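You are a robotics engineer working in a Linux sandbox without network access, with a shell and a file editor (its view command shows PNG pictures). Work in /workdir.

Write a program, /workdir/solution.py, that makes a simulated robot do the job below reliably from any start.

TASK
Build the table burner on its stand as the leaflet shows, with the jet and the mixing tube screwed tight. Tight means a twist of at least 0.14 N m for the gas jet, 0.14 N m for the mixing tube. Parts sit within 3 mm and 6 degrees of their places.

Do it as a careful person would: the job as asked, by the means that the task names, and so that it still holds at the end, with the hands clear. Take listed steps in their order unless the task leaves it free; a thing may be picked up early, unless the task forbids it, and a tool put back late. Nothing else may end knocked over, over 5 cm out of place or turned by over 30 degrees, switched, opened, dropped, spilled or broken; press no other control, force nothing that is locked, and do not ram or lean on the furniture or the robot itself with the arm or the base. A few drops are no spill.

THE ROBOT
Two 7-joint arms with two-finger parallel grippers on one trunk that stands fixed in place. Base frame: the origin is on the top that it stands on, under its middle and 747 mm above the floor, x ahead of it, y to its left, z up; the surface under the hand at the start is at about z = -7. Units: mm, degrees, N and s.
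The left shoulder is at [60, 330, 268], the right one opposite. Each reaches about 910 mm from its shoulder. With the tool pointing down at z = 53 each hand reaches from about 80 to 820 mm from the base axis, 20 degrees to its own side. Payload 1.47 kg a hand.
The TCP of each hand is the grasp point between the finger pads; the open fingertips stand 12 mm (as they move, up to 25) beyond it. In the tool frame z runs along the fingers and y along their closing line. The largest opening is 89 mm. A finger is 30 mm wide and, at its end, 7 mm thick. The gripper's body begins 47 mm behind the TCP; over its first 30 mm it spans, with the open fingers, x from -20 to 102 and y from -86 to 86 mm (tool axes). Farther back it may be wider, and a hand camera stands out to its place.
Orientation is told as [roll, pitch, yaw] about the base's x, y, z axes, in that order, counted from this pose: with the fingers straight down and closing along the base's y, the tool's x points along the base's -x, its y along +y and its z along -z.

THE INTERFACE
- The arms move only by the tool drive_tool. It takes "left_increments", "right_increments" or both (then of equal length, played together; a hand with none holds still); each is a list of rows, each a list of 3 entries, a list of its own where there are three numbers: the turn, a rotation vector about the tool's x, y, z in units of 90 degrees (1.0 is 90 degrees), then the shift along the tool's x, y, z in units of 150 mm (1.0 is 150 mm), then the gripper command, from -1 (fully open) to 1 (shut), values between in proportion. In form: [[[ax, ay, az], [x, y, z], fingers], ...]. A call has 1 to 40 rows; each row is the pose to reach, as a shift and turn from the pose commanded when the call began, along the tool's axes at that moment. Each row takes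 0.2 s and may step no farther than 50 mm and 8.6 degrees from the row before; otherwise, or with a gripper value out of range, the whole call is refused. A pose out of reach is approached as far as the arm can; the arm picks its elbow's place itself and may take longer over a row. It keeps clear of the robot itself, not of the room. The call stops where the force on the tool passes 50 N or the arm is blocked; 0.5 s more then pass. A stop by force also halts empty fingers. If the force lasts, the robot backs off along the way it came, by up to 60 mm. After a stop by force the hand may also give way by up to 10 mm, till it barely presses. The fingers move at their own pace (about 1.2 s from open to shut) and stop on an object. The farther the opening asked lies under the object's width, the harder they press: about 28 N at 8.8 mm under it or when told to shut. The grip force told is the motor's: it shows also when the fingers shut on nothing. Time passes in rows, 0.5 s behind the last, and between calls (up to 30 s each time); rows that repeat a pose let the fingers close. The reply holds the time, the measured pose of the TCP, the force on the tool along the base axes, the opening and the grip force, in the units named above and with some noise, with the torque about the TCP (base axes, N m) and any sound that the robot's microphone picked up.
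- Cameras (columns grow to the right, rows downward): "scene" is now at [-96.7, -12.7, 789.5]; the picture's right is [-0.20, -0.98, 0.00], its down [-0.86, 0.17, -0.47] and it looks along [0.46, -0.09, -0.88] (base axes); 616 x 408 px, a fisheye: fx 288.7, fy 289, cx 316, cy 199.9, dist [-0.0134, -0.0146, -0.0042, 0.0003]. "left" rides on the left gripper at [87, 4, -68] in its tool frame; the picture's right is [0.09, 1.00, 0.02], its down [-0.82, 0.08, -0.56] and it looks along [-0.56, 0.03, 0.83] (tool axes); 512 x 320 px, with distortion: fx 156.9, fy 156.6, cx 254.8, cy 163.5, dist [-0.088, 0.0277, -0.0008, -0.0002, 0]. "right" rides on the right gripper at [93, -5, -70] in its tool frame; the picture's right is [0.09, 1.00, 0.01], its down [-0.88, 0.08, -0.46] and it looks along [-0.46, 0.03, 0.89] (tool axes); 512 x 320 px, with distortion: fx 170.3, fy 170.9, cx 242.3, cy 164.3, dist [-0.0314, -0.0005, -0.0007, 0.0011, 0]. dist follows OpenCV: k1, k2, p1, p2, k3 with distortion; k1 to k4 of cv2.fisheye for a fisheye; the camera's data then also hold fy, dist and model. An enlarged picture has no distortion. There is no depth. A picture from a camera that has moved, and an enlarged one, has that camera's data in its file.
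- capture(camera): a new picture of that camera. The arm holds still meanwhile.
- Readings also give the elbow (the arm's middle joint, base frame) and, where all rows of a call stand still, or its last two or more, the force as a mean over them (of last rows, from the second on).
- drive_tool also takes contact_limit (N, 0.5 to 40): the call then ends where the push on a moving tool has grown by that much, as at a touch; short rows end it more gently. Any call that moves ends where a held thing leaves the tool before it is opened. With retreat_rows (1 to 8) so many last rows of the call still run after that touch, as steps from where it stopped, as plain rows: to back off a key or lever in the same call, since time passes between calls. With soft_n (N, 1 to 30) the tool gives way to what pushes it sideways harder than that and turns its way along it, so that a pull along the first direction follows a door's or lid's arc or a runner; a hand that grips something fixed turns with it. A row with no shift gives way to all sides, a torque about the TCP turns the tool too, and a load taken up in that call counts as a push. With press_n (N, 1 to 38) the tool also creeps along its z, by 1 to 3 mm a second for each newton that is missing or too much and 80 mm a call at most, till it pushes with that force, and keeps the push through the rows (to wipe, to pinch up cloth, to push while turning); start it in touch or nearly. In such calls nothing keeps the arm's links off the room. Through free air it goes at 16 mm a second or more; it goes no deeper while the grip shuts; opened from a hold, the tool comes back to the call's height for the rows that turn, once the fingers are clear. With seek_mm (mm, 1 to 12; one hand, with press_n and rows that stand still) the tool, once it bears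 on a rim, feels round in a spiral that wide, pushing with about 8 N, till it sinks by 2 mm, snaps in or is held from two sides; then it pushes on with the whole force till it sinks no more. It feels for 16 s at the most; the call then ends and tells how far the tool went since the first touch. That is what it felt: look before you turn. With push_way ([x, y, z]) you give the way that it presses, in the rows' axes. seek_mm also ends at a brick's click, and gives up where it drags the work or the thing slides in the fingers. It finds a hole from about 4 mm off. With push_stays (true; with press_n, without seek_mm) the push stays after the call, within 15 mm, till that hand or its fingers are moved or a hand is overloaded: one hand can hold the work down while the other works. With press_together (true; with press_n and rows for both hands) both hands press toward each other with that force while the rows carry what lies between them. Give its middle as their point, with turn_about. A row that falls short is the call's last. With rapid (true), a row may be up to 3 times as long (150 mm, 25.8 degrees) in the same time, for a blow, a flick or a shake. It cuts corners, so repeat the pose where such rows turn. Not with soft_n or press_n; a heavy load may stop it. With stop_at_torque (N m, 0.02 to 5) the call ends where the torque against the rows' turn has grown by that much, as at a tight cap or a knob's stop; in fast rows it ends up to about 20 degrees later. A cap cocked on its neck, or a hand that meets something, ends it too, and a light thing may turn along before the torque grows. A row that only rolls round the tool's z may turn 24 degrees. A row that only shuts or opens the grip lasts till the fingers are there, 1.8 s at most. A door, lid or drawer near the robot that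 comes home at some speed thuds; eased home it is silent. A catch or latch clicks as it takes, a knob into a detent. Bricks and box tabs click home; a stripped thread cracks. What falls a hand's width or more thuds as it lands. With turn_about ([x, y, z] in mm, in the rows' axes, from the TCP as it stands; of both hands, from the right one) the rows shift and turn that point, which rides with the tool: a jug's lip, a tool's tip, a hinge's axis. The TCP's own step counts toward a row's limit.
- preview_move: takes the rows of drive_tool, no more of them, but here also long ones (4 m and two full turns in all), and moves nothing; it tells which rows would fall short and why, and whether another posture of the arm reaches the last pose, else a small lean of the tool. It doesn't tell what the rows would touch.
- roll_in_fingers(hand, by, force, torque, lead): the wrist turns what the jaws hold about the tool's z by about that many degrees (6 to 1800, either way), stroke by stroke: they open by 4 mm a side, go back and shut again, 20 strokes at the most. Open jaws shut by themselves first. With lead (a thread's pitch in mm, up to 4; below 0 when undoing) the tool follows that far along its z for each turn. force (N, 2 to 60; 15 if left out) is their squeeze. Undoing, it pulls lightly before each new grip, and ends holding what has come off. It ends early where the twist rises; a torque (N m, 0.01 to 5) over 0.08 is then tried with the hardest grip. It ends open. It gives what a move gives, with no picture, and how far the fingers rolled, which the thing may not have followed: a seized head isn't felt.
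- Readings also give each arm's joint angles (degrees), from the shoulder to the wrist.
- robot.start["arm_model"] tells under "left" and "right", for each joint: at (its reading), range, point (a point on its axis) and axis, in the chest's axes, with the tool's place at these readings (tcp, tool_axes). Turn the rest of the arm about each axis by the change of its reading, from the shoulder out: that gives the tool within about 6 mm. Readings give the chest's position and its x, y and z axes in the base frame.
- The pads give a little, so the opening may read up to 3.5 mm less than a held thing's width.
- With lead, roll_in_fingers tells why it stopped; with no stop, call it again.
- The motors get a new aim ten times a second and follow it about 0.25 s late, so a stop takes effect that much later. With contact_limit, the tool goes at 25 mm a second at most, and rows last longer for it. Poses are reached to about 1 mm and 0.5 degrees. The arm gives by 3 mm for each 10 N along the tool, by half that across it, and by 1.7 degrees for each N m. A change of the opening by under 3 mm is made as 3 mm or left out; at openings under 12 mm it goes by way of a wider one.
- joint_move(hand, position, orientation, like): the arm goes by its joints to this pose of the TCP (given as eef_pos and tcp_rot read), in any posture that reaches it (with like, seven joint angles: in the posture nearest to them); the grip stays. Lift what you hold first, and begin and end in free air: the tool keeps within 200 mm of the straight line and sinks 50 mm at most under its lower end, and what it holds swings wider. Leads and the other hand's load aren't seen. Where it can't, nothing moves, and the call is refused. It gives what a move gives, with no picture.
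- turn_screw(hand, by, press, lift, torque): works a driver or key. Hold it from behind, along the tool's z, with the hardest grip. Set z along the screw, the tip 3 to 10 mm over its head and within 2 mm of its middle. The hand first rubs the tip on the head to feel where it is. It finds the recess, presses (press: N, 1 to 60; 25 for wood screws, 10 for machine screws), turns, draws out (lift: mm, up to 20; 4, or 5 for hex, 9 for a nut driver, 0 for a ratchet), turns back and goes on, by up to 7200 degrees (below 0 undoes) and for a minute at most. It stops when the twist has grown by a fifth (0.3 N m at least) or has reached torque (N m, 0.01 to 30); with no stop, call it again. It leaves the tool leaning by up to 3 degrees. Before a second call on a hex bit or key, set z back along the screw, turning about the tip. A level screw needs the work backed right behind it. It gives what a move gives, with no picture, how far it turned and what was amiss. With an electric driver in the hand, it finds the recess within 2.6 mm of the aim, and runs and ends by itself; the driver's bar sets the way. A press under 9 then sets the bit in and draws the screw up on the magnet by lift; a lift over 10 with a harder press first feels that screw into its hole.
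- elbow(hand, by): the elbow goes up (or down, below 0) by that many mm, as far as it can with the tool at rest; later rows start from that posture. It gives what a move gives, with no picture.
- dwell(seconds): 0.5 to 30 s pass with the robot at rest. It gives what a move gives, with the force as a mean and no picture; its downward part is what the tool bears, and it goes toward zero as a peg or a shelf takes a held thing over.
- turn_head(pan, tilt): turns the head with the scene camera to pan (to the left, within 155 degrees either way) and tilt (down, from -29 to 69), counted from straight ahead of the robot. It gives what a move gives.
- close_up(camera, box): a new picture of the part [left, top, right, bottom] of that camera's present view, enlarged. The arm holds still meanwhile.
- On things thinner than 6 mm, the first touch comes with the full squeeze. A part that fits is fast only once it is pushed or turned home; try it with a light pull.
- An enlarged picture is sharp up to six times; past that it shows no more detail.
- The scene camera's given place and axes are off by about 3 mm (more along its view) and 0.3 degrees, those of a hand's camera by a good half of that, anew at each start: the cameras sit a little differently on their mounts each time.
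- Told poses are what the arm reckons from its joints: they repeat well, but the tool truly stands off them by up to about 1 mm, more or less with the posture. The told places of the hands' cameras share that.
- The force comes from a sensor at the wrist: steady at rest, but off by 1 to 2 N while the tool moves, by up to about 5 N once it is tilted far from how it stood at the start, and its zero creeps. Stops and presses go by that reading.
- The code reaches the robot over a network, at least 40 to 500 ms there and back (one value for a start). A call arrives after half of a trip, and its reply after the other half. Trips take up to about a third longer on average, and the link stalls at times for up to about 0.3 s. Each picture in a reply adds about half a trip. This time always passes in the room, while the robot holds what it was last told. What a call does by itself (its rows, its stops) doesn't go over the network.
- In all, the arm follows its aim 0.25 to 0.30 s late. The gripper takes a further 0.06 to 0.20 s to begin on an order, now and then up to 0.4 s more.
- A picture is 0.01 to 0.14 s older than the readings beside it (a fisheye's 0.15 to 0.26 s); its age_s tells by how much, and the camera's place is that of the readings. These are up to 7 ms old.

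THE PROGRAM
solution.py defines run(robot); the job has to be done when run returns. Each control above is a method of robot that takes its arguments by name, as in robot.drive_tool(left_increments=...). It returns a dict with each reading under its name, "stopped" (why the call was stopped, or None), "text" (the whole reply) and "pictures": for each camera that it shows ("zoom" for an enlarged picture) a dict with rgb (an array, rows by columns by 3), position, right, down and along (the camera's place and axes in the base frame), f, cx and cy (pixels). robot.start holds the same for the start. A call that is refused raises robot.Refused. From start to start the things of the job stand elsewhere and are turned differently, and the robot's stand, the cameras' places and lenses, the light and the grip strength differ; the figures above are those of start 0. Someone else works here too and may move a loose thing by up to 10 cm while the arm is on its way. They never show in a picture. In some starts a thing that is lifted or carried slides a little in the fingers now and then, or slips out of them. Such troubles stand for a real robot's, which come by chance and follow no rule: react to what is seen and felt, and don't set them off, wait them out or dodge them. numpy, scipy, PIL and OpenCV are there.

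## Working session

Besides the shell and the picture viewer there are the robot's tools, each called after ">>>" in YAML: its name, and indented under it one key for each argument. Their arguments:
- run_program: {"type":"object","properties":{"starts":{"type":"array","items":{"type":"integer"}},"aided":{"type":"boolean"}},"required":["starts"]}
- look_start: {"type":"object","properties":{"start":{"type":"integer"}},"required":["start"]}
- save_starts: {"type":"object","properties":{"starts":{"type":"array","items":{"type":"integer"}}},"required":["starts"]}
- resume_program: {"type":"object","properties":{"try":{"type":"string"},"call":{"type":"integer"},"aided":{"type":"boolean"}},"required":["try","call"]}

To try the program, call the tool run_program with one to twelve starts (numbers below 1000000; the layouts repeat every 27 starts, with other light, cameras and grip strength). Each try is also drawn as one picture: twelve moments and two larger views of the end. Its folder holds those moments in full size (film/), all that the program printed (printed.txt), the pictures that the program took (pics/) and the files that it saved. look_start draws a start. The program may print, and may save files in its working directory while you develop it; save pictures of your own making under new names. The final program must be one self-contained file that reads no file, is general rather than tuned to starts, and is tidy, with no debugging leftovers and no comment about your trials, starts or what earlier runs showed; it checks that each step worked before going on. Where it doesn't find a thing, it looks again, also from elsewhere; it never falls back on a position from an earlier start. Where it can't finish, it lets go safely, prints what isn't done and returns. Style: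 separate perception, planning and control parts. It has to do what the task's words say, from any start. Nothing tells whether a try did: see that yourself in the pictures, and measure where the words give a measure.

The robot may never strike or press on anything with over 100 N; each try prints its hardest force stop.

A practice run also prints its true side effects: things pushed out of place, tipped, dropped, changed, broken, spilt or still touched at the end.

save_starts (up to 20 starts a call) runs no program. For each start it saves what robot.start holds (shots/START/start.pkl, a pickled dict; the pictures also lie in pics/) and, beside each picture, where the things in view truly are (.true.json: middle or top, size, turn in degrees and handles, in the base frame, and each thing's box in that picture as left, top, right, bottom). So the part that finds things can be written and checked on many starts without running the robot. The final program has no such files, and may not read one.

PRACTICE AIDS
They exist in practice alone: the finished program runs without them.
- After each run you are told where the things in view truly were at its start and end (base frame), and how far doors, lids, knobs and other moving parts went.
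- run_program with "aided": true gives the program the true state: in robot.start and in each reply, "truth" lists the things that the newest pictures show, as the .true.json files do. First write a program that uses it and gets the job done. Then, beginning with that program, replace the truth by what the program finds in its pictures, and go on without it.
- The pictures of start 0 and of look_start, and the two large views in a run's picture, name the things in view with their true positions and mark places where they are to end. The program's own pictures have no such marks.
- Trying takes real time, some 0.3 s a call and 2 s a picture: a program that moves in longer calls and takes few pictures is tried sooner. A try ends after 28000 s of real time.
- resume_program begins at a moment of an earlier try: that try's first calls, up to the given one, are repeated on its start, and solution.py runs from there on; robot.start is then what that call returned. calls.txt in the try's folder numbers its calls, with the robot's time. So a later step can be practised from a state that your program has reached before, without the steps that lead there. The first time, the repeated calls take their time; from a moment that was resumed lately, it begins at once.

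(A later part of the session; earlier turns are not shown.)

>>> run_program:
  starts: [164,166,167,171,172,173,174,175]

```text
start 164: the program ran to its end; ended at 630 s after 309 calls; force stops 0; side effects: none; picture: runs/028_start164/film.png
truly, at the start (base frame, mm): burner stand middle [277.0, -6.0, 19.0], turned -58.0 degrees; air shutter middle [232.0, 170.0, 13.0], turned -32.0 degrees; pierced gallery middle [273.0, 276.0, 21.0], turned -148.0 degrees; clay burner head middle [368.0, -276.0, 16.0], turned -160.0 degrees; tall mantle middle [272.0, -250.0, 29.0], turned -13.0 degrees; glass chimney middle [398.0, -353.0, 59.0], turned 43.0 degrees; gas jet middle [315.0, 190.0, 13.0], turned 34.0 degrees; mixing tube middle [370.0, 314.0, 15.0], turned -79.0 degrees; table burner leaflet middle [566.0, -83.0, 132.0], turned -93.0 degrees; table burner parts board middle [281.0, 262.0, 3.0], turned -89.0 degrees; table burner parts board middle [312.0, -330.0, 1.0], turned -78.0 degrees
truly, at the end (base frame, mm): burner stand middle [277.0, -6.0, 19.0], turned -58.0 degrees; air shutter middle [277.0, -6.0, 73.0], turned 14.0 degrees; pierced gallery middle [277.0, -6.0, 119.0], turned -159.0 degrees; clay burner head middle [277.0, -6.0, 141.0], turned -121.0 degrees; tall mantle middle [277.0, -6.0, 172.0], turned 5.0 degrees; glass chimney middle [276.0, -5.0, 176.0], turned 97.0 degrees; gas jet middle [277.0, -6.0, 49.0], turned 134.0 degrees; mixing tube middle [277.0, -6.0, 84.0], turned 97.0 degrees; table burner parts board middle [312.0, -330.0, 1.0], turned -78.0 degrees; table burner parts board middle [281.0, 262.0, 3.0], turned -89.0 degrees
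[614] TEST tilt az 120 tilt 3.1
[630] The burner is built.
real 821 s, cpu 83 s, sim 630 s

start 166: the program ran to its end; ended at 704 s after 294 calls; force stops 0; side effects: none; picture: runs/028_start166/film.png
truly, at the start (base frame, mm): burner stand middle [265.0, -71.0, 25.0], turned 141.0 degrees; air shutter middle [273.0, 108.0, 10.0], turned 126.0 degrees; pierced gallery middle [264.0, 251.0, 27.0], turned -136.0 degrees; clay burner head middle [257.0, -309.0, 22.0], turned 81.0 degrees; tall mantle middle [272.0, -269.0, 35.0], turned -101.0 degrees; glass chimney middle [368.0, -303.0, 63.0], turned -20.0 degrees; gas jet middle [199.0, 102.0, 10.0], turned 38.0 degrees; mixing tube middle [338.0, 157.0, 20.0], turned -128.0 degrees; table burner leaflet middle [528.0, -74.0, 133.0], turned -88.0 degrees; table burner parts board middle [303.0, -328.0, 9.0], turned -80.0 degrees; table burner parts board middle [251.0, 259.0, 11.0], turned -92.0 degrees
truly, at the end (base frame, mm): burner stand middle [265.0, -72.0, 25.0], turned 141.0 degrees; air shutter middle [265.0, -71.0, 76.0], turned 61.0 degrees; pierced gallery middle [264.0, -71.0, 119.0], turned -156.0 degrees; clay burner head middle [264.0, -72.0, 139.0], turned 92.0 degrees; tall mantle middle [264.0, -72.0, 168.0], turned -42.0 degrees; glass chimney middle [264.0, -71.0, 172.0], turned 43.0 degrees; gas jet middle [265.0, -72.0, 53.0], turned 169.0 degrees; mixing tube middle [265.0, -72.0, 86.0], turned 150.0 degrees; table burner parts board middle [303.0, -328.0, 9.0], turned -80.0 degrees; table burner parts board middle [251.0, 259.0, 11.0], turned -92.0 degrees
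[685] TEST tilt az 127 tilt 3.1
[704] The burner is built.
real 862 s, cpu 75 s, sim 704 s

start 167: the program ran to its end; ended at 642 s after 313 calls; force stops 0; side effects: none; picture: runs/028_start167/film.png
truly, at the start (base frame, mm): burner stand middle [306.0, -38.0, 27.0], turned 164.0 degrees; air shutter middle [293.0, 68.0, 10.0], turned -159.0 degrees; pierced gallery middle [328.0, 285.0, 29.0], turned -101.0 degrees; clay burner head middle [385.0, -280.0, 13.0], turned -152.0 degrees; tall mantle middle [282.0, -354.0, 37.0], turned 65.0 degrees; glass chimney middle [371.0, -438.0, 68.0], turned -67.0 degrees; gas jet middle [275.0, 157.0, 21.0], turned -164.0 degrees; mixing tube middle [178.0, 171.0, 18.0], turned -178.0 degrees; table burner parts board middle [294.0, 194.0, 11.0], turned -85.0 degrees; table burner leaflet middle [569.0, -71.0, 136.0], turned -89.0 degrees; table burner parts board middle [293.0, -400.0, 9.0], turned -71.0 degrees
truly, at the end (base frame, mm): burner stand middle [306.0, -38.0, 27.0], turned 164.0 degrees; air shutter middle [305.0, -38.0, 81.0], turned 131.0 degrees; pierced gallery middle [306.0, -37.0, 127.0], turned -131.0 degrees; clay burner head middle [306.0, -37.0, 149.0], turned -111.0 degrees; tall mantle middle [306.0, -37.0, 180.0], turned 145.0 degrees; glass chimney middle [306.0, -37.0, 185.0], turned -7.0 degrees; gas jet middle [306.0, -38.0, 57.0], turned -143.0 degrees; mixing tube middle [306.0, -38.0, 92.0], turned 43.0 degrees; table burner parts board middle [293.0, -400.0, 9.0], turned -71.0 degrees; table burner parts board middle [294.0, 194.0, 11.0], turned -85.0 degrees
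[627] TEST tilt az 28 tilt 3.1
[642] The burner is built.
real 813 s, cpu 78 s, sim 642 s

start 171: the program ran to its end; ended at 1011 s after 522 calls; force stops 0; side effects: none; picture: runs/028_start171/film.png
truly, at the start (base frame, mm): burner stand middle [219.0, -54.0, 17.0], turned 164.0 degrees; air shutter middle [227.0, 161.0, 11.0], turned 116.0 degrees; pierced gallery middle [304.0, 298.0, 19.0], turned 79.0 degrees; clay burner head middle [318.0, -326.0, 14.0], turned 18.0 degrees; tall mantle middle [403.0, -409.0, 27.0], turned -62.0 degrees; glass chimney middle [269.0, -483.0, 56.0], turned 154.0 degrees; gas jet middle [282.0, 148.0, 11.0], turned 75.0 degrees; mixing tube middle [356.0, 159.0, 11.0], turned -27.0 degrees; table burner leaflet middle [527.0, 8.0, 129.0], turned -84.0 degrees; table burner parts board middle [256.0, 222.0, 2.0], turned -87.0 degrees; table burner parts board middle [306.0, -408.0, 0.0], turned -82.0 degrees
truly, at the end (base frame, mm): burner stand middle [219.0, -54.0, 17.0], turned 164.0 degrees; air shutter middle [218.0, -53.0, 70.0], turned 159.0 degrees; pierced gallery middle [219.0, -54.0, 114.0], turned 59.0 degrees; clay burner head middle [219.0, -53.0, 135.0], turned 132.0 degrees; tall mantle middle [219.0, -53.0, 165.0], turned -1.0 degrees; glass chimney middle [220.0, -53.0, 169.0], turned -72.0 degrees; gas jet middle [219.0, -54.0, 46.0], turned -161.0 degrees; mixing tube middle [219.0, -54.0, 80.0], turned -111.0 degrees; table burner parts board middle [306.0, -408.0, 0.0], turned -82.0 degrees; table burner parts board middle [256.0, 222.0, 2.0], turned -87.0 degrees
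[325] Setback: the right hand was stopped: stopped in row 9 (right hand): the held thing left the tool; the commanded pose is now the measured one.
[478] Setback: the left hand was stopped: stopped in row 8 (left hand): the held thing left the tool; the commanded pose is now the measured one.
[752] Setback: the clay burner head has moved.
[943] TEST tilt az 18 tilt 4.4
[954] Setback: the glass chimney does not sit right.
[1011] The burner is built.
real 1313 s, cpu 162 s, sim 1011 s

start 172: the program ran to its end; ended at 1041 s after 493 calls; force stops 0; side effects: none; picture: runs/028_start172/film.png
truly, at the start (base frame, mm): burner stand middle [280.0, -2.0, 25.0], turned 79.0 degrees; air shutter middle [254.0, 182.0, 18.0], turned -49.0 degrees; pierced gallery middle [399.0, 244.0, 27.0], turned -88.0 degrees; clay burner head middle [317.0, -196.0, 22.0], turned 138.0 degrees; tall mantle middle [383.0, -219.0, 35.0], turned 12.0 degrees; glass chimney middle [532.0, -299.0, 23.0], turned 92.0 degrees; gas jet middle [274.0, 234.0, 19.0], turned -117.0 degrees; mixing tube middle [292.0, 330.0, 21.0], turned -76.0 degrees; table burner leaflet middle [580.0, -19.0, 137.0], turned -87.0 degrees; table burner parts board middle [309.0, 274.0, 9.0], turned -86.0 degrees; table burner parts board middle [317.0, -297.0, 7.0], turned -84.0 degrees
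truly, at the end (base frame, mm): burner stand middle [272.0, 80.0, 25.0], turned 81.0 degrees; air shutter middle [272.0, 81.0, 80.0], turned -32.0 degrees; pierced gallery middle [272.0, 80.0, 127.0], turned -117.0 degrees; clay burner head middle [272.0, 80.0, 149.0], turned 178.0 degrees; tall mantle middle [272.0, 80.0, 181.0], turned 1.0 degrees; glass chimney middle [272.0, 79.0, 185.0], turned 32.0 degrees; gas jet middle [272.0, 80.0, 55.0], turned -71.0 degrees; mixing tube middle [272.0, 80.0, 91.0], turned 149.0 degrees; table burner parts board middle [318.0, -297.0, 7.0], turned -84.0 degrees; table burner parts board middle [309.0, 274.0, 9.0], turned -86.0 degrees
[47] Setback: the left hand's camera has too few views of the stand.
[706] TEST tilt az -67 tilt 4.4
[720] Setback: the glass chimney does not sit right.
[964] Setback: the glass chimney is nowhere to be seen.
[1041] The burner is built.
real 1328 s, cpu 227 s, sim 1041 s

start 173: the program ran to its end; ended at 841 s after 367 calls; force stops 0; side effects: none; picture: runs/028_start173/film.png
truly, at the start (base frame, mm): burner stand middle [308.0, 82.0, 21.0], turned -133.0 degrees; air shutter middle [301.0, 288.0, 14.0], turned -35.0 degrees; pierced gallery middle [294.0, 447.0, 23.0], turned 68.0 degrees; clay burner head middle [245.0, -141.0, 7.0], turned 66.0 degrees; tall mantle middle [396.0, -246.0, 31.0], turned 132.0 degrees; glass chimney middle [346.0, -90.0, 62.0], turned -74.0 degrees; gas jet middle [268.0, 214.0, 4.0], turned -54.0 degrees; mixing tube middle [383.0, 445.0, 15.0], turned 179.0 degrees; table burner leaflet middle [596.0, 69.0, 124.0], turned -83.0 degrees; table burner parts board middle [364.0, -167.0, 2.0], turned -86.0 degrees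; table burner parts board middle [305.0, 358.0, 5.0], turned -91.0 degrees
truly, at the end (base frame, mm): burner stand middle [380.0, 54.0, 21.0], turned -131.0 degrees; air shutter middle [380.0, 54.0, 76.0], turned -24.0 degrees; pierced gallery middle [380.0, 54.0, 123.0], turned -3.0 degrees; clay burner head middle [380.0, 53.0, 145.0], turned 96.0 degrees; tall mantle middle [380.0, 53.0, 177.0], turned 162.0 degrees; glass chimney middle [380.0, 54.0, 181.0], turned -65.0 degrees; gas jet middle [380.0, 54.0, 51.0], turned -81.0 degrees; mixing tube middle [380.0, 54.0, 87.0], turned 65.0 degrees; table burner parts board middle [305.0, 358.0, 5.0], turned -91.0 degrees
[54] Setback: the left hand's camera has too few views of the stand.
[596] Setback: TEST DROP of the pierced gallery at [358. 361. 129.].
[822] TEST tilt az -112 tilt 4.0
[840] The burner is built.
real 1018 s, cpu 95 s, sim 840 s

start 174: the program ran to its end; ended at 805 s after 346 calls; force stops 0; side effects: none; picture: runs/028_start174/film.png
truly, at the start (base frame, mm): burner stand middle [315.0, -16.0, 21.0], turned -129.0 degrees; air shutter middle [239.0, 133.0, 5.0], turned -95.0 degrees; pierced gallery middle [389.0, 365.0, 22.0], turned -67.0 degrees; clay burner head middle [313.0, -231.0, 18.0], turned 2.0 degrees; tall mantle middle [376.0, -365.0, 30.0], turned -133.0 degrees; glass chimney middle [393.0, -272.0, 59.0], turned 13.0 degrees; gas jet middle [348.0, 213.0, 15.0], turned -52.0 degrees; mixing tube middle [303.0, 368.0, 16.0], turned 121.0 degrees; table burner leaflet middle [594.0, -60.0, 120.0], turned -85.0 degrees; table burner parts board middle [328.0, 294.0, 6.0], turned -85.0 degrees; table burner parts board middle [338.0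, -317.0, 4.0], turned -77.0 degrees
truly, at the end (base frame, mm): burner stand middle [315.0, -16.0, 21.0], turned -129.0 degrees; air shutter middle [314.0, -17.0, 71.0], turned 160.0 degrees; pierced gallery middle [314.0, -16.0, 114.0], turned -107.0 degrees; clay burner head middle [315.0, -17.0, 135.0], turned 20.0 degrees; tall mantle middle [315.0, -17.0, 164.0], turned -43.0 degrees; glass chimney middle [314.0, -16.0, 168.0], turned 43.0 degrees; gas jet middle [315.0, -16.0, 48.0], turned 145.0 degrees; mixing tube middle [315.0, -16.0, 82.0], turned -109.0 degrees; table burner parts board middle [338.0, -317.0, 4.0], turned -77.0 degrees; table burner parts board middle [328.0, 294.0, 6.0], turned -85.0 degrees
[721] TEST tilt az 133 tilt 4.0
[735] Setback: the glass chimney does not sit right.
[805] The burner is built.
real 1033 s, cpu 89 s, sim 805 s

start 175: the program ran to its end; ended at 1649 s after 851 calls; force stops 0; side effects: none; picture: runs/028_start175/film.png
truly, at the start (base frame, mm): burner stand middle [322.0, 26.0, 19.0], turned -87.0 degrees; air shutter middle [360.0, 265.0, 13.0], turned 59.0 degrees; pierced gallery middle [459.0, 267.0, 14.0], turned 117.0 degrees; clay burner head middle [199.0, -133.0, 4.0], turned -88.0 degrees; tall mantle middle [366.0, -232.0, 28.0], turned -130.0 degrees; glass chimney middle [337.0, -143.0, 56.0], turned 47.0 degrees; gas jet middle [305.0, 255.0, 14.0], turned 141.0 degrees; mixing tube middle [369.0, 427.0, 6.0], turned -138.0 degrees; table burner leaflet middle [611.0, 3.0, 138.0], turned -91.0 degrees; table burner parts board middle [332.0, -177.0, 3.0], turned -88.0 degrees; table burner parts board middle [341.0, 323.0, 5.0], turned -93.0 degrees
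truly, at the end (base frame, mm): burner stand middle [322.0, 26.0, 19.0], turned -87.0 degrees; air shutter middle [322.0, 26.0, 68.0], turned 58.0 degrees; pierced gallery middle [322.0, 26.0, 110.0], turned -86.0 degrees; clay burner head middle [322.0, 26.0, 130.0], turned -116.0 degrees; tall mantle middle [322.0, 26.0, 158.0], turned 159.0 degrees; glass chimney middle [322.0, 26.0, 162.0], turned 62.0 degrees; gas jet middle [322.0, 26.0, 46.0], turned -106.0 degrees; mixing tube middle [322.0, 26.0, 78.0], turned 150.0 degrees; table burner parts board middle [340.0, 322.0, 5.0], turned -93.0 degrees; table burner parts board middle [332.0, -177.0, 3.0], turned -89.0 degrees
[106] Setback: the right hand was stopped: stopped in row 6 (right hand): the held thing left the tool; the commanded pose is now the measured one.
[302] Setback: TEST DROP of the mixing tube at [412. 333. 139.].
[444] Setback: the left hand was stopped: stopped in row 19 (left hand): the held thing left the tool; the commanded pose is now the measured one.
[509] Setback: the left hand was stopped: stopped in row 10 (left hand): the held thing left the tool; the commanded pose is now the measured one.
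[599] Setback: the left hand was stopped: stopped in row 6 (left hand): the held thing left the tool; the commanded pose is now the measured one.
[899] Setback: the mixing tube is not in its place.
[1158] Setback: the left hand was stopped: stopped in row 6 (left hand): the held thing left the tool; the commanded pose is now the measured one.
[1218] TEST tilt az 31 tilt 4.2
[1231] Setback: the glass chimney does not sit right.
[1401] Setback: the glass chimney is nowhere to be seen.
[1583] Setback: the glass chimney is nowhere to be seen.
[1649] The burner is built.
real 1951 s, cpu 356 s, sim 1649 s
```

```bash
cd /workdir/dev; ls; wc -l src/*; cat debug.py | head -80; cat build.sh
```

```text
base.py
build.sh
chim.pkl
dbg.py
debug.py
ed.py
final_v1.py
fitprof.py
gl.py
gl2.py
gl3.py
gt.pkl
kin.py
lg.sh
mant.pkl
mo.py
mo2.py
mont.py
o0.txt
o1.txt
ov2.py
prof0.py
refit2.py
refit3.py
refit4.py
rv.py
sl.py
sol.py
sor.py
src
src_v1
src_v2
st.py
st1.py
st2.py
st3.py
st4.py
st5.py
st6.py
st7.py
sv.py
t1.py
t10.py
t11.py
t12.py
t13.py
t14.py
t15.py
t2.py
t3.py
t4.py
t5.py
t6.py
t7.py
t8.py
t9.py
unused.py
util.py
zf.py
  109 src/10_head.py
   60 src/20_catalog.py
  352 src/30_perception.py
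  221 src/35_survey.py
  512 src/40_planning.py
  205 src/50_control.py
  437 src/60_job.py
 1896 total


# ======== development logging (not part of the final program) ========
import pickle, time, traceback, builtins, sys
np.set_printoptions(precision=2, suppress=True, linewidth=200)
_LOG = []; _REC = []; _T = {}; _NOW = [0]
def _log(*a):
    line = f"[{_NOW[0]:4.0f}] " + " ".join(str(x) for x in a); _LOG.append(line)
    with open('log.txt', 'a') as f: f.write(line + '\n')
def print(*a):
    _log('P', *a)
    if not str(a[0]).startswith('  '): builtins.print('[%.0f]' % _NOW[0], *a)
class _Spy:
    def __init__(s, r):
        s._r = r; s.start = r.start; s.Refused = r.Refused
        for t in r.start.get('truth', []): _T[t['name']] = t
    def __getattr__(s, name):
        f = getattr(s._r, name)
        def call(**k):
            try: r = f(**k)
            except s._r.Refused as e:
                _log('  REFUSED', name, e); raise
            _NOW[0] = r.get('time', _NOW[0])
            side = k.get('hand') or ('left' if 'left_increments' in k else 'right' if 'right_increments' in k else None)
            if name == 'preview_move':
                if 'short' in r['text']: _log('  PREVIEW', r['text'][:200])
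            elif side:
                extra = r['text'].split('head pan')[1].split('\n', 1)[1:] if 'head pan' in r['text'] else r['text']
                opts = {a: b for a, b in k.items() if a not in ('hand', 'position', 'orientation', 'like') and 'incr' not in a}
                _log('  .', name[:5], side[0], opts or '', r[side + '_eef_pos'], r[side + '_tcp_rot'], 'F', r[side + '_ft_force'], 'w', r[side + '_grip_width'], r[side + '_grasp_force'],
                     ('q %s dq %.0f' % (np.round(r[side + '_joint angles']).astype(int), abs(np.array(r[side + '_joint angles']) - k['like']).max())) if 'like' in k else '', *[e.replace('\n', ' | ').replace('the force on the tool changed by as much as was asked', 'TOUCH').replace('; the commanded pose is now the measured one', '')[:220] for e in extra])
            for t in r.get('truth', []):
                o = _T.setdefault(t['name'], t)
                if 'board' not in t['name'] and (np.linalg.norm(np.subtract(o['centre'], t['centre'])) > 0.5 or abs(o['tilt'] - t['tilt']) > 0.5): _log('  T', t['name'], t['centre'], 'tilt', t['tilt']); _T[t['name']] = t
            return r
        return call
def _wrap(owner, name, after):
    f = getattr(owner, name) if owner else globals()[name]
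    def g(*a, **k):
        t = time.process_time(); r = f(*a, **k); after(r, time.process_time() - t, *a, **k); return r
    if owner: setattr(owner, name, g)
    else: globals()[name] = g
def _ax(a): return 'az %.0f tilt %.1f' % (math.degrees(math.atan2(a[1], a[0])), angle_between(a, UP))
def _init(r, t, self, part, scale): self.name = part.name; self.scale = scale
_wrap(Solid, '__init__', _init)
def _vinit(r, t, self, picture, correction=None): self.picture = picture
_wrap(View, '__init__', _vinit)
def _loc(r, t, view, solid, guess, reach, slack, screens=()):
    who = sys._getframe(2).f_code.co_name
    _log(f' LOC{len(_REC)}', who, solid.name, 'score %.2f' % r.score, 'foot', r.pose.origin, 'd', solid.middle(r.pose) - solid.middle(guess), _ax(r.pose.axis), 'dang %.1f' % angle_between(guess.axis, r.pose.axis))
    _REC.append(dict(who=who, pic=dict(view.picture, rgb=np.uint8(view.rgb)), cam=(view.camera.origin, view.camera.axes), part=solid.name, scale=solid.scale, guess=(guess.origin, guess.axes), pose=(r.pose.origin, r.pose.axes), score=r.score, reach=reach, slack=slack,
                     screens=[(s.name, p.origin, p.axes) for s, p in screens], tools={s: (a.tool.origin, a.tool.axes, a.opening) for s, a in _JOB[0].motion.arms.items()}))
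_wrap(None, 'locate', _loc)
_wrap(None, 'calibrate', lambda r, t, *a: _log(' CAL', r[0], 'scale %.4f' % r[1], *[c.origin for c in r[2]], 'miss %.2f' % r[3]))
_wrap(None, 'locate_any_way_up', lambda r, t, *a: _log(' ANY %.2f' % r.score, r.pose.origin, _ax(r.pose.axis)))
_wrap(None, 'find_holes', lambda r, t, *a: _log(' HOLES %.2f' % r.score, _ax(r.pose.axes[:, 0])))
def _find(r, t, self, part, *a, **k):
    if r.pose is not self.bench.poses.get(part) or r.score < .42: _log(' FIND', part.name, r.pose.origin, _ax(r.pose.axis), '%.2f %.1fs' % (r.score, t))
_wrap(Survey, 'find', _find)
def _gr(r, t, self, part, *a, **k):
    m = r[0] if r else None
    _log(' GRASPS', part.name, len(r), '%.1fs' % t, m and f'{m.side} cost {m.cost:.1f} w {m.grip.width:.1f} slant {angle_between(m.grip.in_hand.axis, -UP):.0f} lean {angle_between(m.goal.axis, -UP):.0f} camup {m.goal.axes[2, 0]:.1f} fit {m.grip.for_fitting} {m.grip.in_hand.origin}')
_wrap(Planner, 'grasps', _gr)
_wrap(Lookout, 'inspect_grip', lambda r, t, self, arm: _log(' INHAND', arm.grip.in_hand.origin, arm.grip.in_hand.axis * 57.3))
_wrap(Arm, 'carry', lambda r, t, self, q: _log(' CARRIED', np.round(self.posture - q)))
_sw = Arm.swing
def _swing(self, q):
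    if self.grip: _log(' SWING-LOADED', np.round(self.posture - q), 'dist %.0f' % self.tool.distance_to(self.chain.tool(q)))
    _sw(self, q)
Arm.swing = _swing
_BADAIM = 0
if _BADAIM:
    _lw = Job._lower; _bad = set()
    def _lower(self, arm, aim):
        part = arm.grip.part
        if part not in _bad:
            _bad.add(part); g = np.random.default_rng()
            if g.random() < (_BADAIM if part is MANTLE else 0.15):
                aim = g.uniform(1.8, 3) * direction(g.choice((0, 0, 180)) + g.uniform(-40, 40))[:2]; print('TEST bad aim', part.name, aim)
        return _lw(self, arm, aim)
#!/bin/bash
cd /workdir/dev; cat src/[0-9]*.py > sol.py
if [ "$1" = dev ]; then cat sol.py debug.py > ../solution.py; elif [ "$1" = final ]; then cp sol.py ../solution.py; fi
python3 -c "import sol"
```

```bash
cd /workdir/dev; cat src/60_job.py
```

```text
# ----------------------------------------------------------------------------------------------
# The job: where to look, and what to do in which order.
# ----------------------------------------------------------------------------------------------

class Lookout:
    """Aims the cameras and keeps the bench up to date."""
    SEARCH_ORDER = (GALLERY, TUBE, RING, SHUTTER, MANTLE, HEAD, JET, PEG, CHIMNEY)
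    HEAD_POSES = ((0, 62), (0, 55), (8, 68), (-8, 58))
    CALIBRATION_LOOKS = ((0, 0, 260), (90, -22, 180), (160, 22, 170), (200, -18, 190), (270, 10, 165))
    SWEEP_SPOTS = ((300, 0), (330, 260), (330, -260), (330, 500), (330, -500), (170, 150), (170, -150),
                   (150, 520), (150, -520), (500, 330), (500, -330))
    FAIR, GOOD, SURE = 0.4, 0.52, 0.6       # scores of a hand camera's sightings

    def __init__(self, robot, bench, motion):
        self.robot, self.bench, self.motion = robot, bench, motion
        self.scene_camera, self.scene_frame, self.first_view = Camera(robot, "scene"), None, None
        self.head_poses = itertools.cycle(self.HEAD_POSES)
        self.has_bearings, self.finds = False, collections.defaultdict(list)

    def _overview(self):
        self.motion.park()
        return stitch([self.scene_camera.enlarge(self.scene_frame, np.array([330.0, y, 0]), 275)
                       for y in (360, 0, -360)])

    def get_bearings(self):
        """Finds the leaflet and the stand, and measures the parts' scale and the cameras' errors on the stand."""
        bench, (pan, tilt) = self.bench, next(self.head_poses)
        self.robot.turn_head(pan=pan, tilt=tilt)
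        self.scene_frame = camera_frame(self.robot.capture(camera="scene")["pictures"]["scene"])
        picture = self._overview()
        self.first_view = View(picture)
        survey = Survey(self.first_view, bench)
        bench.leaflet = survey.leaflet()
        if not bench.leaflet:
            raise Setback("the leaflet is not to be seen")
        sightings = {}
        for bench.scale in np.arange(0.92, 1.1, 0.025):
            sightings[bench.scale] = best_of(survey.sightings(STAND, (0,)))
        bench.scale = max(sightings, key=lambda scale: sightings[scale].score)
        bench.poses = {STAND: sightings[bench.scale].pose}
        self.survey(picture)

        seen = self.scene_frame.to_local(bench.middle(STAND))
        middle = self._calibrate_hands()
        stand = bench.solid(STAND).centred(middle, UP)
        bench.table, bench.poses = stand.origin[2], {STAND: stand}
        turn, _ = Rotation.align_vectors(self.scene_frame.to_local(middle), seen)
        self.scene_camera.correction = Frame(np.zeros(3), turn.as_matrix())
        self.survey(picture)
        self.has_bearings = True

    def _calibrate_hands(self):
        bench, looks = self.bench, []
        solid, middle = bench.solid(STAND), bench.middle(STAND)
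        for number, arm in enumerate(self.motion.arms.values()):
            for yaw, lean, distance in self.CALIBRATION_LOOKS:
                yaws = [(yaw + more) * (1 - 2 * number) for more in (0, -20, 20)]
                with contextlib.suppress(NoWay):
                    self._aim([arm], middle, yaws, [lean], distance)
                    view = arm.look(middle, solid.radius + 12)
                    sighting = locate(view, solid, bench.poses[STAND], (18, 15, 0), (20, 20, 0.3))
                    if sighting.score > self.FAIR:
                        sight = view.camera.to_local(solid.middle(sighting.pose)) / bench.scale
                        looks.append((number, view.camera, sight))
            if sum(look[0] == number for look in looks) < 3:
                raise Setback(f"the {arm.side} hand's camera has too few views of the stand")
        middle, scale, corrections, miss = calibrate(looks)
        if miss > 1.5:
            raise Setback("the views of the stand do not agree")
        bench.scale = scale
        for arm, correction in zip(self.motion.arms.values(), corrections):
            arm.camera.correction = correction
        return middle

    def _aim(self, arms, point, yaws, leans, distance):
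        """Brings the camera of one of the arms to bear on a point; returns that arm."""
        moves = [move for arm in arms for move in self.motion.planner.viewpoints(
            arm.side, [tool_for_look(arm.mount, point, yaw, lean, distance) for yaw in yaws for lean in leans])]
        return self.motion.enter(sorted(moves, key=lambda move: move.cost), "get a view")[0]

    def _aim_free_hand(self, point, distance):
        arms = [arm for arm in self.motion.arms.values() if not arm.grip]
        with contextlib.suppress(NoWay):
            return self._aim(arms, point, range(0, 360, 30), (0,), distance)
        return self._aim(arms, point, range(0, 360, 30), (-12, -24), distance)

    def survey(self, picture=None):
        """Finds everything on the table with the scene camera."""
        bench = self.bench
        survey = Survey(View(picture or self._overview(), self.scene_camera.correction), bench)
        bench.leaflet = survey.leaflet() or bench.leaflet
        bench.boards = max(survey.boards(), bench.boards, key=len)
        stand = survey.find(STAND)
        if stand.score < survey.LEAST:
            raise Setback("the stand is not to be seen")
        bench.move_stand(stand.pose.origin)
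        known = list(filter(bench.is_on_burner, bench.poses))
        for part in known:
            survey.account_for(part, bench.poses[part])
        known += [arm.grip.part for arm in self.motion.arms.values() if arm.grip]
        for part in sorted(self.SEARCH_ORDER, key=lambda part: part not in bench.poses):
            if part not in known:
                sighting = survey.find(part)
                if sighting.score > survey.LEAST:
                    bench.poses[part] = sighting.pose
                    survey.account_for(part, sighting.pose)

    def _suspects(self, part):
        """Poses that the part may have: as the scene camera suggests, then as the hands' cameras do."""
        bench = self.bench
        if part in bench.poses:
            yield bench.poses.pop(part)
        view = View(self._overview(), self.scene_camera.correction)
        changes = Survey(view, bench)
        changes.skip_unchanged(self.first_view)
        yield from changes.suspects(part, 3)
        yield from Survey(view, bench).suspects(part, 4)
        for x, y in self.SWEEP_SPOTS:
            spot = np.array([x, y, bench.table])
            with contextlib.suppress(NoWay):
                yield from Survey(self._aim_free_hand(spot, 400).look(spot, 150), bench).suspects(part, 2)

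    def search(self, part):
        """Finds a part that may lie anywhere and at any tilt, and makes sure of it from nearby.

        A place counts less for each earlier search that ended there.
        """
        bench, solid, tried, sightings = self.bench, self.bench.solid(part), [], []
        for pose in self._suspects(part):
            if not bench.is_possible(part, pose) or count_near(solid.middle(pose), tried):
                continue
            tried.append(solid.middle(pose))
            with contextlib.suppress(NoWay):
                arm = self._aim_free_hand(tried[-1], 210 + 1.5 * solid.extent)
                score = self.inspect(arm, part, pose, 24, range(0, 181, 15))
                if score:
                    score -= 0.1 * count_near(bench.middle(part), self.finds[part])
                    sightings.append(Sighting(bench.poses[part], score))
                if score > self.SURE:
                    break
        if not sightings:
            raise Setback(f"the {part.name} is nowhere to be seen")
        bench.poses[part] = best_of(sightings).pose
        self.finds[part].append(bench.middle(part))
        bench.outposts.append(max(solid_balls(solid, bench.poses[part])[:, :3], key=lambda point: point[0]))

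    def _screens(self, arm, part):
        """The things that may hide some of a part from the hand's camera."""
        bench = self.bench
        screens = [(bench.solid(other), bench.poses[other]) for other in bench.built if other is not part]
        if arm.grip and arm.grip.part is not part:
            screens.append((bench.solid(arm.grip.part), arm.tool @ arm.grip.in_hand))
        return screens

    def inspect(self, arm, part, guess, reach, tilts=()):
        """Measures a loose part near a guess, whichever way up it lies.

        Returns a score, with a bonus for bearing out the guess; 0 if the part is not there.
        """
        bench = self.bench
        solid = bench.solid(part)
        view = arm.look(solid.middle(guess), solid.extent + reach)
        sighting = locate(view, solid, guess, (reach, 10, 0 if is_standing(guess) else 12), (10, 10, 4),
                          self._screens(arm, part))
        other = locate_any_way_up(view, solid, {0, *part.tilts, *tilts}, guess, reach)
        if 0.85 * other.score > sighting.score:
            sighting = other
        score = sighting.score + 0.12 * (guess.distance_to(sighting.pose) < 6 and guess.angle_to(sighting.pose) < 4)
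        if score < self.GOOD or not bench.is_possible(part, sighting.pose):
            return 0.0
        pose = orient_by_holes(view, solid, sighting.pose) if part.holes else sighting.pose
        if abs(pose.axis[2]) > math.cos(math.radians(2)):
            pose = solid.centred(solid.middle(pose), UP * np.sign(pose.axis[2]))
        bench.poses[part] = pose.facing(guess.axes[:, 0])
        return score

    def held_pose(self, arm):
        """Measures where the held part is; it counts as shifted in the jaws only if the picture clearly says so."""
        part = arm.grip.part
        solid, guess = self.bench.solid(part), arm.tool @ arm.grip.in_hand
        view = arm.look(solid.middle(guess), solid.extent + 6)
        searches = [(guess.shifted(-sag * UP), (8, 5, 12)) for sag in range(0, round(solid.length / 3), 10)]
        sightings = [locate(view, solid, pose, reach, (3, 3, 3), self._screens(arm, part))
                     for pose, reach in [(guess, (2, 0, 0)), *searches]]
        sighting = max(sightings, key=lambda found: found.score - 0.005 * min(
            guess.distance_to(found.pose) + 2 * guess.angle_to(found.pose), 12))
        if not arm.holds() or sighting.score < self.FAIR:
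            raise Setback(f"the {part.name} is not in the jaws as it was")
        return orient_by_holes(view, solid, sighting.pose) if part.holes else sighting.pose

    def inspect_grip(self, arm):
        arm.grip = replace(arm.grip, in_hand=arm.tool.inverse() @ self.held_pose(arm))

    def inspect_seat(self, arm, part):
        """Looks for a part on the burner, straight or cocked; tells whether it is there."""
        bench = self.bench
        solid, guess = bench.solid(part), Frame(bench.seat(part))
        view = arm.look(solid.middle(guess), solid.extent + 6)
        sightings = [locate(view, solid, guess, reach, (3, 3, 2), self._screens(arm, part))
                     for reach in ((6, 5, 0), (8, 5, 18))]
        sighting = max(sightings, key=lambda found: found.score - 0.008 * angle_between(found.pose.axis, UP))
        if sighting.score < self.GOOD or not bench.is_possible(part, sighting.pose):
            if part in bench.built or bench.is_placed(part):
                del bench.poses[part]
            return False
        bench.poses[part] = orient_by_holes(view, solid, sighting.pose) if part.holes else sighting.pose
        return True

    def inspect_mouth(self, arm):
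        """Measures where the held part has to enter its host; x of that frame points toward the camera."""
        bench, part = self.bench, arm.grip.part
        solid, guess = bench.solid(part.host), Frame(bench.seat(part.host))
        view = arm.look(solid.middle(guess), solid.extent + 6)
        sighting = locate(view, solid, guess, (6, 0, 0), (3, 0.3, 0.5), self._screens(arm, part.host))
        if sighting.score < self.FAIR or abs(sighting.pose.origin[2] - guess.origin[2]) > 3:
            raise Setback(f"the {part.host.name} is not in its place")
        mouth = np.r_[sighting.pose.at(solid.length)[:2], bench.mouth(part)[2]]
        return Frame.along(mouth, UP, view.eye - mouth)

    def review_burner(self):
        """Looks at the burner with a free hand, to learn where it stands and how far it is built."""
        bench = self.bench
        solid, guess = bench.solid(STAND), bench.poses[STAND]
        arm = self._aim_free_hand(np.r_[guess.origin[:2], bench.burner_top() - 30], 240)
        stand = locate(arm.look(bench.middle(STAND), solid.radius + 12), solid, guess, (12, 0, 0), (10, 0.1, 0.1),
                       self._screens(arm, STAND))
        if stand.score < self.FAIR:
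            raise Setback("the stand is not where it was")
        bench.move_stand(stand.pose.origin)
        captive = min(len(bench.built), BUILD_ORDER.index(GALLERY))     # nothing under the gallery can fall off
        for part in reversed(BUILD_ORDER[captive:len(bench.built) + 1]):
            found = self.inspect_seat(arm, part)
            if part in bench.built and not bench.is_placed(part):
                bench.built.remove(part)
            if found:
                return


class Job:
    """Builds the parts in, one after the other, and starts a step anew after a setback."""
    SQUEEZE = 7.0           # how far under a part's width the jaws are asked to go
    TORQUE = 0.2            # N m
    PATIENCE = 8            # setbacks allowed for each step
    AIMS = ((0, 0), (-1, 0), (-0.3, 0.9), (-0.3, -0.9), (1, 0))     # where to try, round the middle of a mouth

    def __init__(self, robot):
        self.bench = Bench()
        self.motion = Motion(robot, self.bench)
        self.planner = self.motion.planner
        self.lookout = Lookout(robot, self.bench, self.motion)

    def reach_for(self, part):
        """Brings the open jaws round a loose part; returns the arm and the grip that it will have."""
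        bench, solid = self.bench, self.bench.solid(part)
        for leeway in (2.5, 3.5, 4.5, 5.5):
            arm, move = self.motion.enter(self.planner.grasps(part), f"get at the {part.name}")
            planned = bench.poses[part]
            if not self.lookout.inspect(arm, part, planned, 14):
                raise Setback(f"the {part.name} is not where it was seen")
            if max(planned.distance_to(bench.poses[part]), 0.8 * planned.angle_to(bench.poses[part])) < leeway:
                break
        else:
            raise Setback(f"the {part.name} does not keep still")
        goal, planned = bench.poses[part] @ planned.inverse() @ move.goal, bench.poses[part]
        arm.asked_opening = move.grip.width + JAW_PLAY
        arm.glide(goal.shifted(-goal.axis * (move.entry.distance_to(move.goal) - 40)), 7)
        if not self.lookout.inspect(arm, part, planned, 6) or planned.distance_to(bench.poses[part]) > 4:
            raise Setback(f"the {part.name} has moved")
        goal = goal.shifted(bench.middle(part) - solid.middle(planned))
        arm.feel(goal, 4, 4)
        if arm.tool.distance_to(goal) > 3:
            raise Setback(f"something is in the way to the {part.name}")
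        return arm, replace(move.grip, in_hand=arm.tool.inverse() @ goal @ move.grip.in_hand)

    def take(self, part):
        arm, grip = self.reach_for(part)
        arm.grip = grip
        arm.set_opening(grip.width - self.SQUEEZE)
        if not (arm.holds() and -3.5 < arm.opening - grip.width < 2):
            self.motion.release(arm)
            raise Setback(f"the jaws missed the {part.name}")
        del self.bench.poses[part]
        self.motion.withdraw(arm)
        return arm

    def put_down(self, arm):
        part, solid = arm.grip.part, self.bench.solid(arm.grip.part)
        _, move = self.motion.enter(self.planner.set_downs(arm.side, arm.grip), f"put the {part.name} down")
        planned = move.goal @ arm.grip.in_hand
        with contextlib.suppress(Setback):
            self.lookout.inspect_grip(arm)
        goal = self._carrying(arm, planned.origin, planned.axis)
        arm.feel(goal.shifted(5 * UP), 4, 4)
        arm.feel(goal.shifted(-6 * UP), 3, 0.8)
        self.bench.poses[part] = solid.centred(solid.middle(arm.tool @ arm.grip.in_hand), planned.axis)
        self.motion.release(arm)

    @staticmethod
    def _carrying(arm, foot, axis):
        """The tool frame, nearest to the present one, that gives the held part this foot and axis."""
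        now = arm.tool @ arm.grip.in_hand
        if angle_between(now.axis, axis) > 20:
            raise Setback(f"the {arm.grip.part.name} lies askew in the jaws")
        return Frame.along(foot, axis, now.axes[:, 0]) @ arm.grip.in_hand.inverse()

    def fit_in(self, arm):
        """Lowers the held part onto its seat, or onto the start of its thread, and lets go."""
        bench, part = self.bench, arm.grip.part
        purpose = f"bring the {part.name} over the stand"
        self.motion.enter(self.planner.fittings(arm.side, arm.grip), purpose)
        if part.holes and part.host.holes:
            self.lookout.inspect_grip(arm)
            self.motion.enter(self.planner.fittings(arm.side, arm.grip, bench.poses[part.host].axes[:, 0]), purpose)
        self._line_up(arm, (0, 0, 12))
        if not any(self._lower(arm, aim) for aim in self.AIMS):
            raise Setback(f"the {part.name} does not go in")
        bench.poses[part] = arm.tool @ arm.grip.in_hand
        self.motion.release(arm)
        if not (self.lookout.inspect_seat(arm, part) and bench.is_placed(part)):
            raise Setback(f"the {part.name} does not sit right")

    def _line_up(self, arm, offset):
        self.lookout.inspect_grip(arm)
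        goal = self._carrying(arm, self.lookout.inspect_mouth(arm).to_world(np.array(offset)), UP)
        arm.glide(goal, 8)
        return goal

    def _lower(self, arm, aim):
        """Feels the held part down. Tells whether it went in straight and deep enough, and lifts it again if not."""
        part = arm.grip.part
        above = self._line_up(arm, (*aim, 4))
        depth = self.bench.mouth(part)[2] - self.bench.seat(part)[2]
        home = above.shifted(-(depth + 4) * UP)
        for force in (3, 5):
            arm.feel(home.shifted(-4 * UP), force, 1)
            if angle_between(self.lookout.held_pose(arm).axis, UP) > 4:
                break
            if arm.tool.origin[2] - home.origin[2] < (depth - 2 if part.threaded else 2.5):
                return True
        arm.glide(above.shifted(8 * UP), 8)
        return False

    def tighten(self, part):
        """Screws a part that stands on its thread until the twist rises, and sees that it is then home."""
        arm, move = self.motion.enter(self.planner.screw_holds(part), f"get at the {part.name}")
        arm.asked_opening = move.grip.width + JAW_PLAY
        arm.glide(move.entry.shifted(-40 * UP), 7)
        if not (self.lookout.inspect_seat(arm, part) and self.bench.is_placed(part)):
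            raise Setback(f"the {part.name} is not on its thread")
        arm.feel(move.goal, 4, 4)
        if arm.tool.distance_to(move.goal) > 3:
            raise Setback(f"something is in the way to the {part.name}")
        tight = any(arm.screw(angle, self.TORQUE) for angle in (720, 540, 360))
        self.motion.withdraw(arm)
        seated = self.lookout.inspect_seat(arm, part) and self.bench.is_seated(part)
        if not (tight and seated):
            raise Setback(f"the {part.name} is not {'home' if tight else 'tight'}")

    def build_in(self, part, in_doubt):
        bench = self.bench
        self.lookout.survey()
        if part.threaded:
            for other in self.planner.in_the_sweep(part):
                self.put_down(self.take(other))
        if not bench.is_placed(part):
            if in_doubt or part not in bench.poses:
                self.lookout.search(part)
            for _ in range(5):
                arm = self.take(part)
                if arm.grip.for_fitting:
                    break
                self.put_down(arm)
            else:
                raise Setback(f"the {part.name} will not stand")
            self.fit_in(arm)
        if part.threaded:
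            self.tighten(part)
        bench.built.append(part)

    def come_clear(self):
        """Takes both hands out of the work, with whatever they still hold."""
        for arm in self.motion.arms.values():
            arm.settle(1)
            with contextlib.suppress(Setback):
                if arm.grip and not arm.holds():
                    self.motion.release(arm)
                elif arm.tool.origin[2] < self.bench.table + 280:
                    self.motion.withdraw(arm)

    def recover(self):
        """Learns how things stand after a setback, and frees the hands."""
        self.come_clear()
        if self.lookout.has_bearings:
            self.lookout.survey()
            for arm in self.motion.arms.values():
                if arm.grip:
                    self.put_down(arm)
            self.lookout.review_burner()

    def finish(self):
        """Leaves both hands empty and clear, and tells how far the job got."""
        for arm in self.motion.arms.values():
            if arm.grip:
                with contextlib.suppress(Setback):
                    self.put_down(arm)
            if arm.grip:
                with contextlib.suppress(Setback):
                    arm.feel(arm.tool.shifted((self.bench.table - arm.tool.origin[2]) * UP), 4, 4)
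                    self.motion.release(arm)
        for arm in self.motion.arms.values():
            with contextlib.suppress(Setback):
                self.motion.park(arm)
        left = [part.name for part in BUILD_ORDER if part not in self.bench.built]
        print(f"Not done: {', '.join(left)}." if left else "The burner is built.")

    def run(self):
        setbacks, shaken = collections.Counter(), False
        while len(self.bench.built) < len(BUILD_ORDER):
            try:
                if shaken:
                    self.recover()
                if not self.lookout.has_bearings:
                    self.lookout.get_bearings()
                self.build_in(BUILD_ORDER[len(self.bench.built)], shaken)
                shaken = False
            except Setback as setback:
                print(f"Setback: {setback}.")
                shaken = True
                setbacks[len(self.bench.built)] += 1
                if setbacks[len(self.bench.built)] > self.PATIENCE:
                    self.come_clear()
                    break
        self.finish()


def run(robot):
    Job(robot).run()
```

```bash
cd /workdir/dev; sed -n 80,200p debug.py; ls -d /workdir/*/ ; ls /workdir/tries 2>/dev/null | tail -12
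```

```text
        return _lw(self, arm, aim)
    Job._lower = _lower
_BADTILT = 4.5
if _BADTILT:
    _lw2 = Job._lower; _ca = Job._carrying; _hp = Lookout.held_pose; _tilted = []
    def _lower2(self, arm, aim):
        if arm.grip.part is not CHIMNEY or _tilted: return _lw2(self, arm, aim)
        g = np.random.default_rng(); ax = direction(g.uniform(0, 360), g.uniform(3, _BADTILT)); _tilted.append(1); print('TEST tilt', _ax(ax))
        Job._carrying = staticmethod(lambda arm, foot, axis: _ca(arm, foot, ax))
        try:
            above = self._line_up(arm, (0, 0, 4)); arm.feel(above.shifted(-26 * UP), 3, 1)
        finally: Job._carrying = staticmethod(_ca)
        return True
    Job._lower = _lower2
_DROPS = 0.15
if _DROPS:
    _df = Arm._drive_freely; _dropped = set(); _rng = np.random.default_rng()
    def _dropper(self, rows):
        if self.grip and sys._getframe(1).f_code.co_name == 'carry' and self.grip.part not in _dropped and len(rows) > 5:
            _dropped.add(self.grip.part)
            if _rng.random() < _DROPS:
                k = _rng.integers(1, min(len(rows) - 3, 12)); g = 1 - 2 * (self.grip.width + 8) / 89
                self._drive(rows[:k] + [[a, b, g] for a, b, _ in rows[k:k + 4]]); self.asked_opening = self.grip.width + 8
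                raise Setback(f'TEST DROP of the {self.grip.part.name} at {np.round(self.tool.origin)}')
        _df(self, rows)
    Arm._drive_freely = _dropper
_JOB = []
_wrap(Job, '__init__', lambda r, t, self, *a: _JOB.append(self))
_run = run
def run(robot):
    t = time.time()
    try: _run(_Spy(robot))
    except Exception: _log(traceback.format_exc()); builtins.print(traceback.format_exc()[-700:])
    builtins.print('real %.0f s, cpu %.0f s, sim %.0f s' % (time.time() - t, time.process_time(), _NOW[0]))
    pickle.dump(_REC, open('rec.pkl', 'wb'))
/workdir/dev/
/workdir/pics/
/workdir/runs/
/workdir/shots/
/workdir/start0/
```

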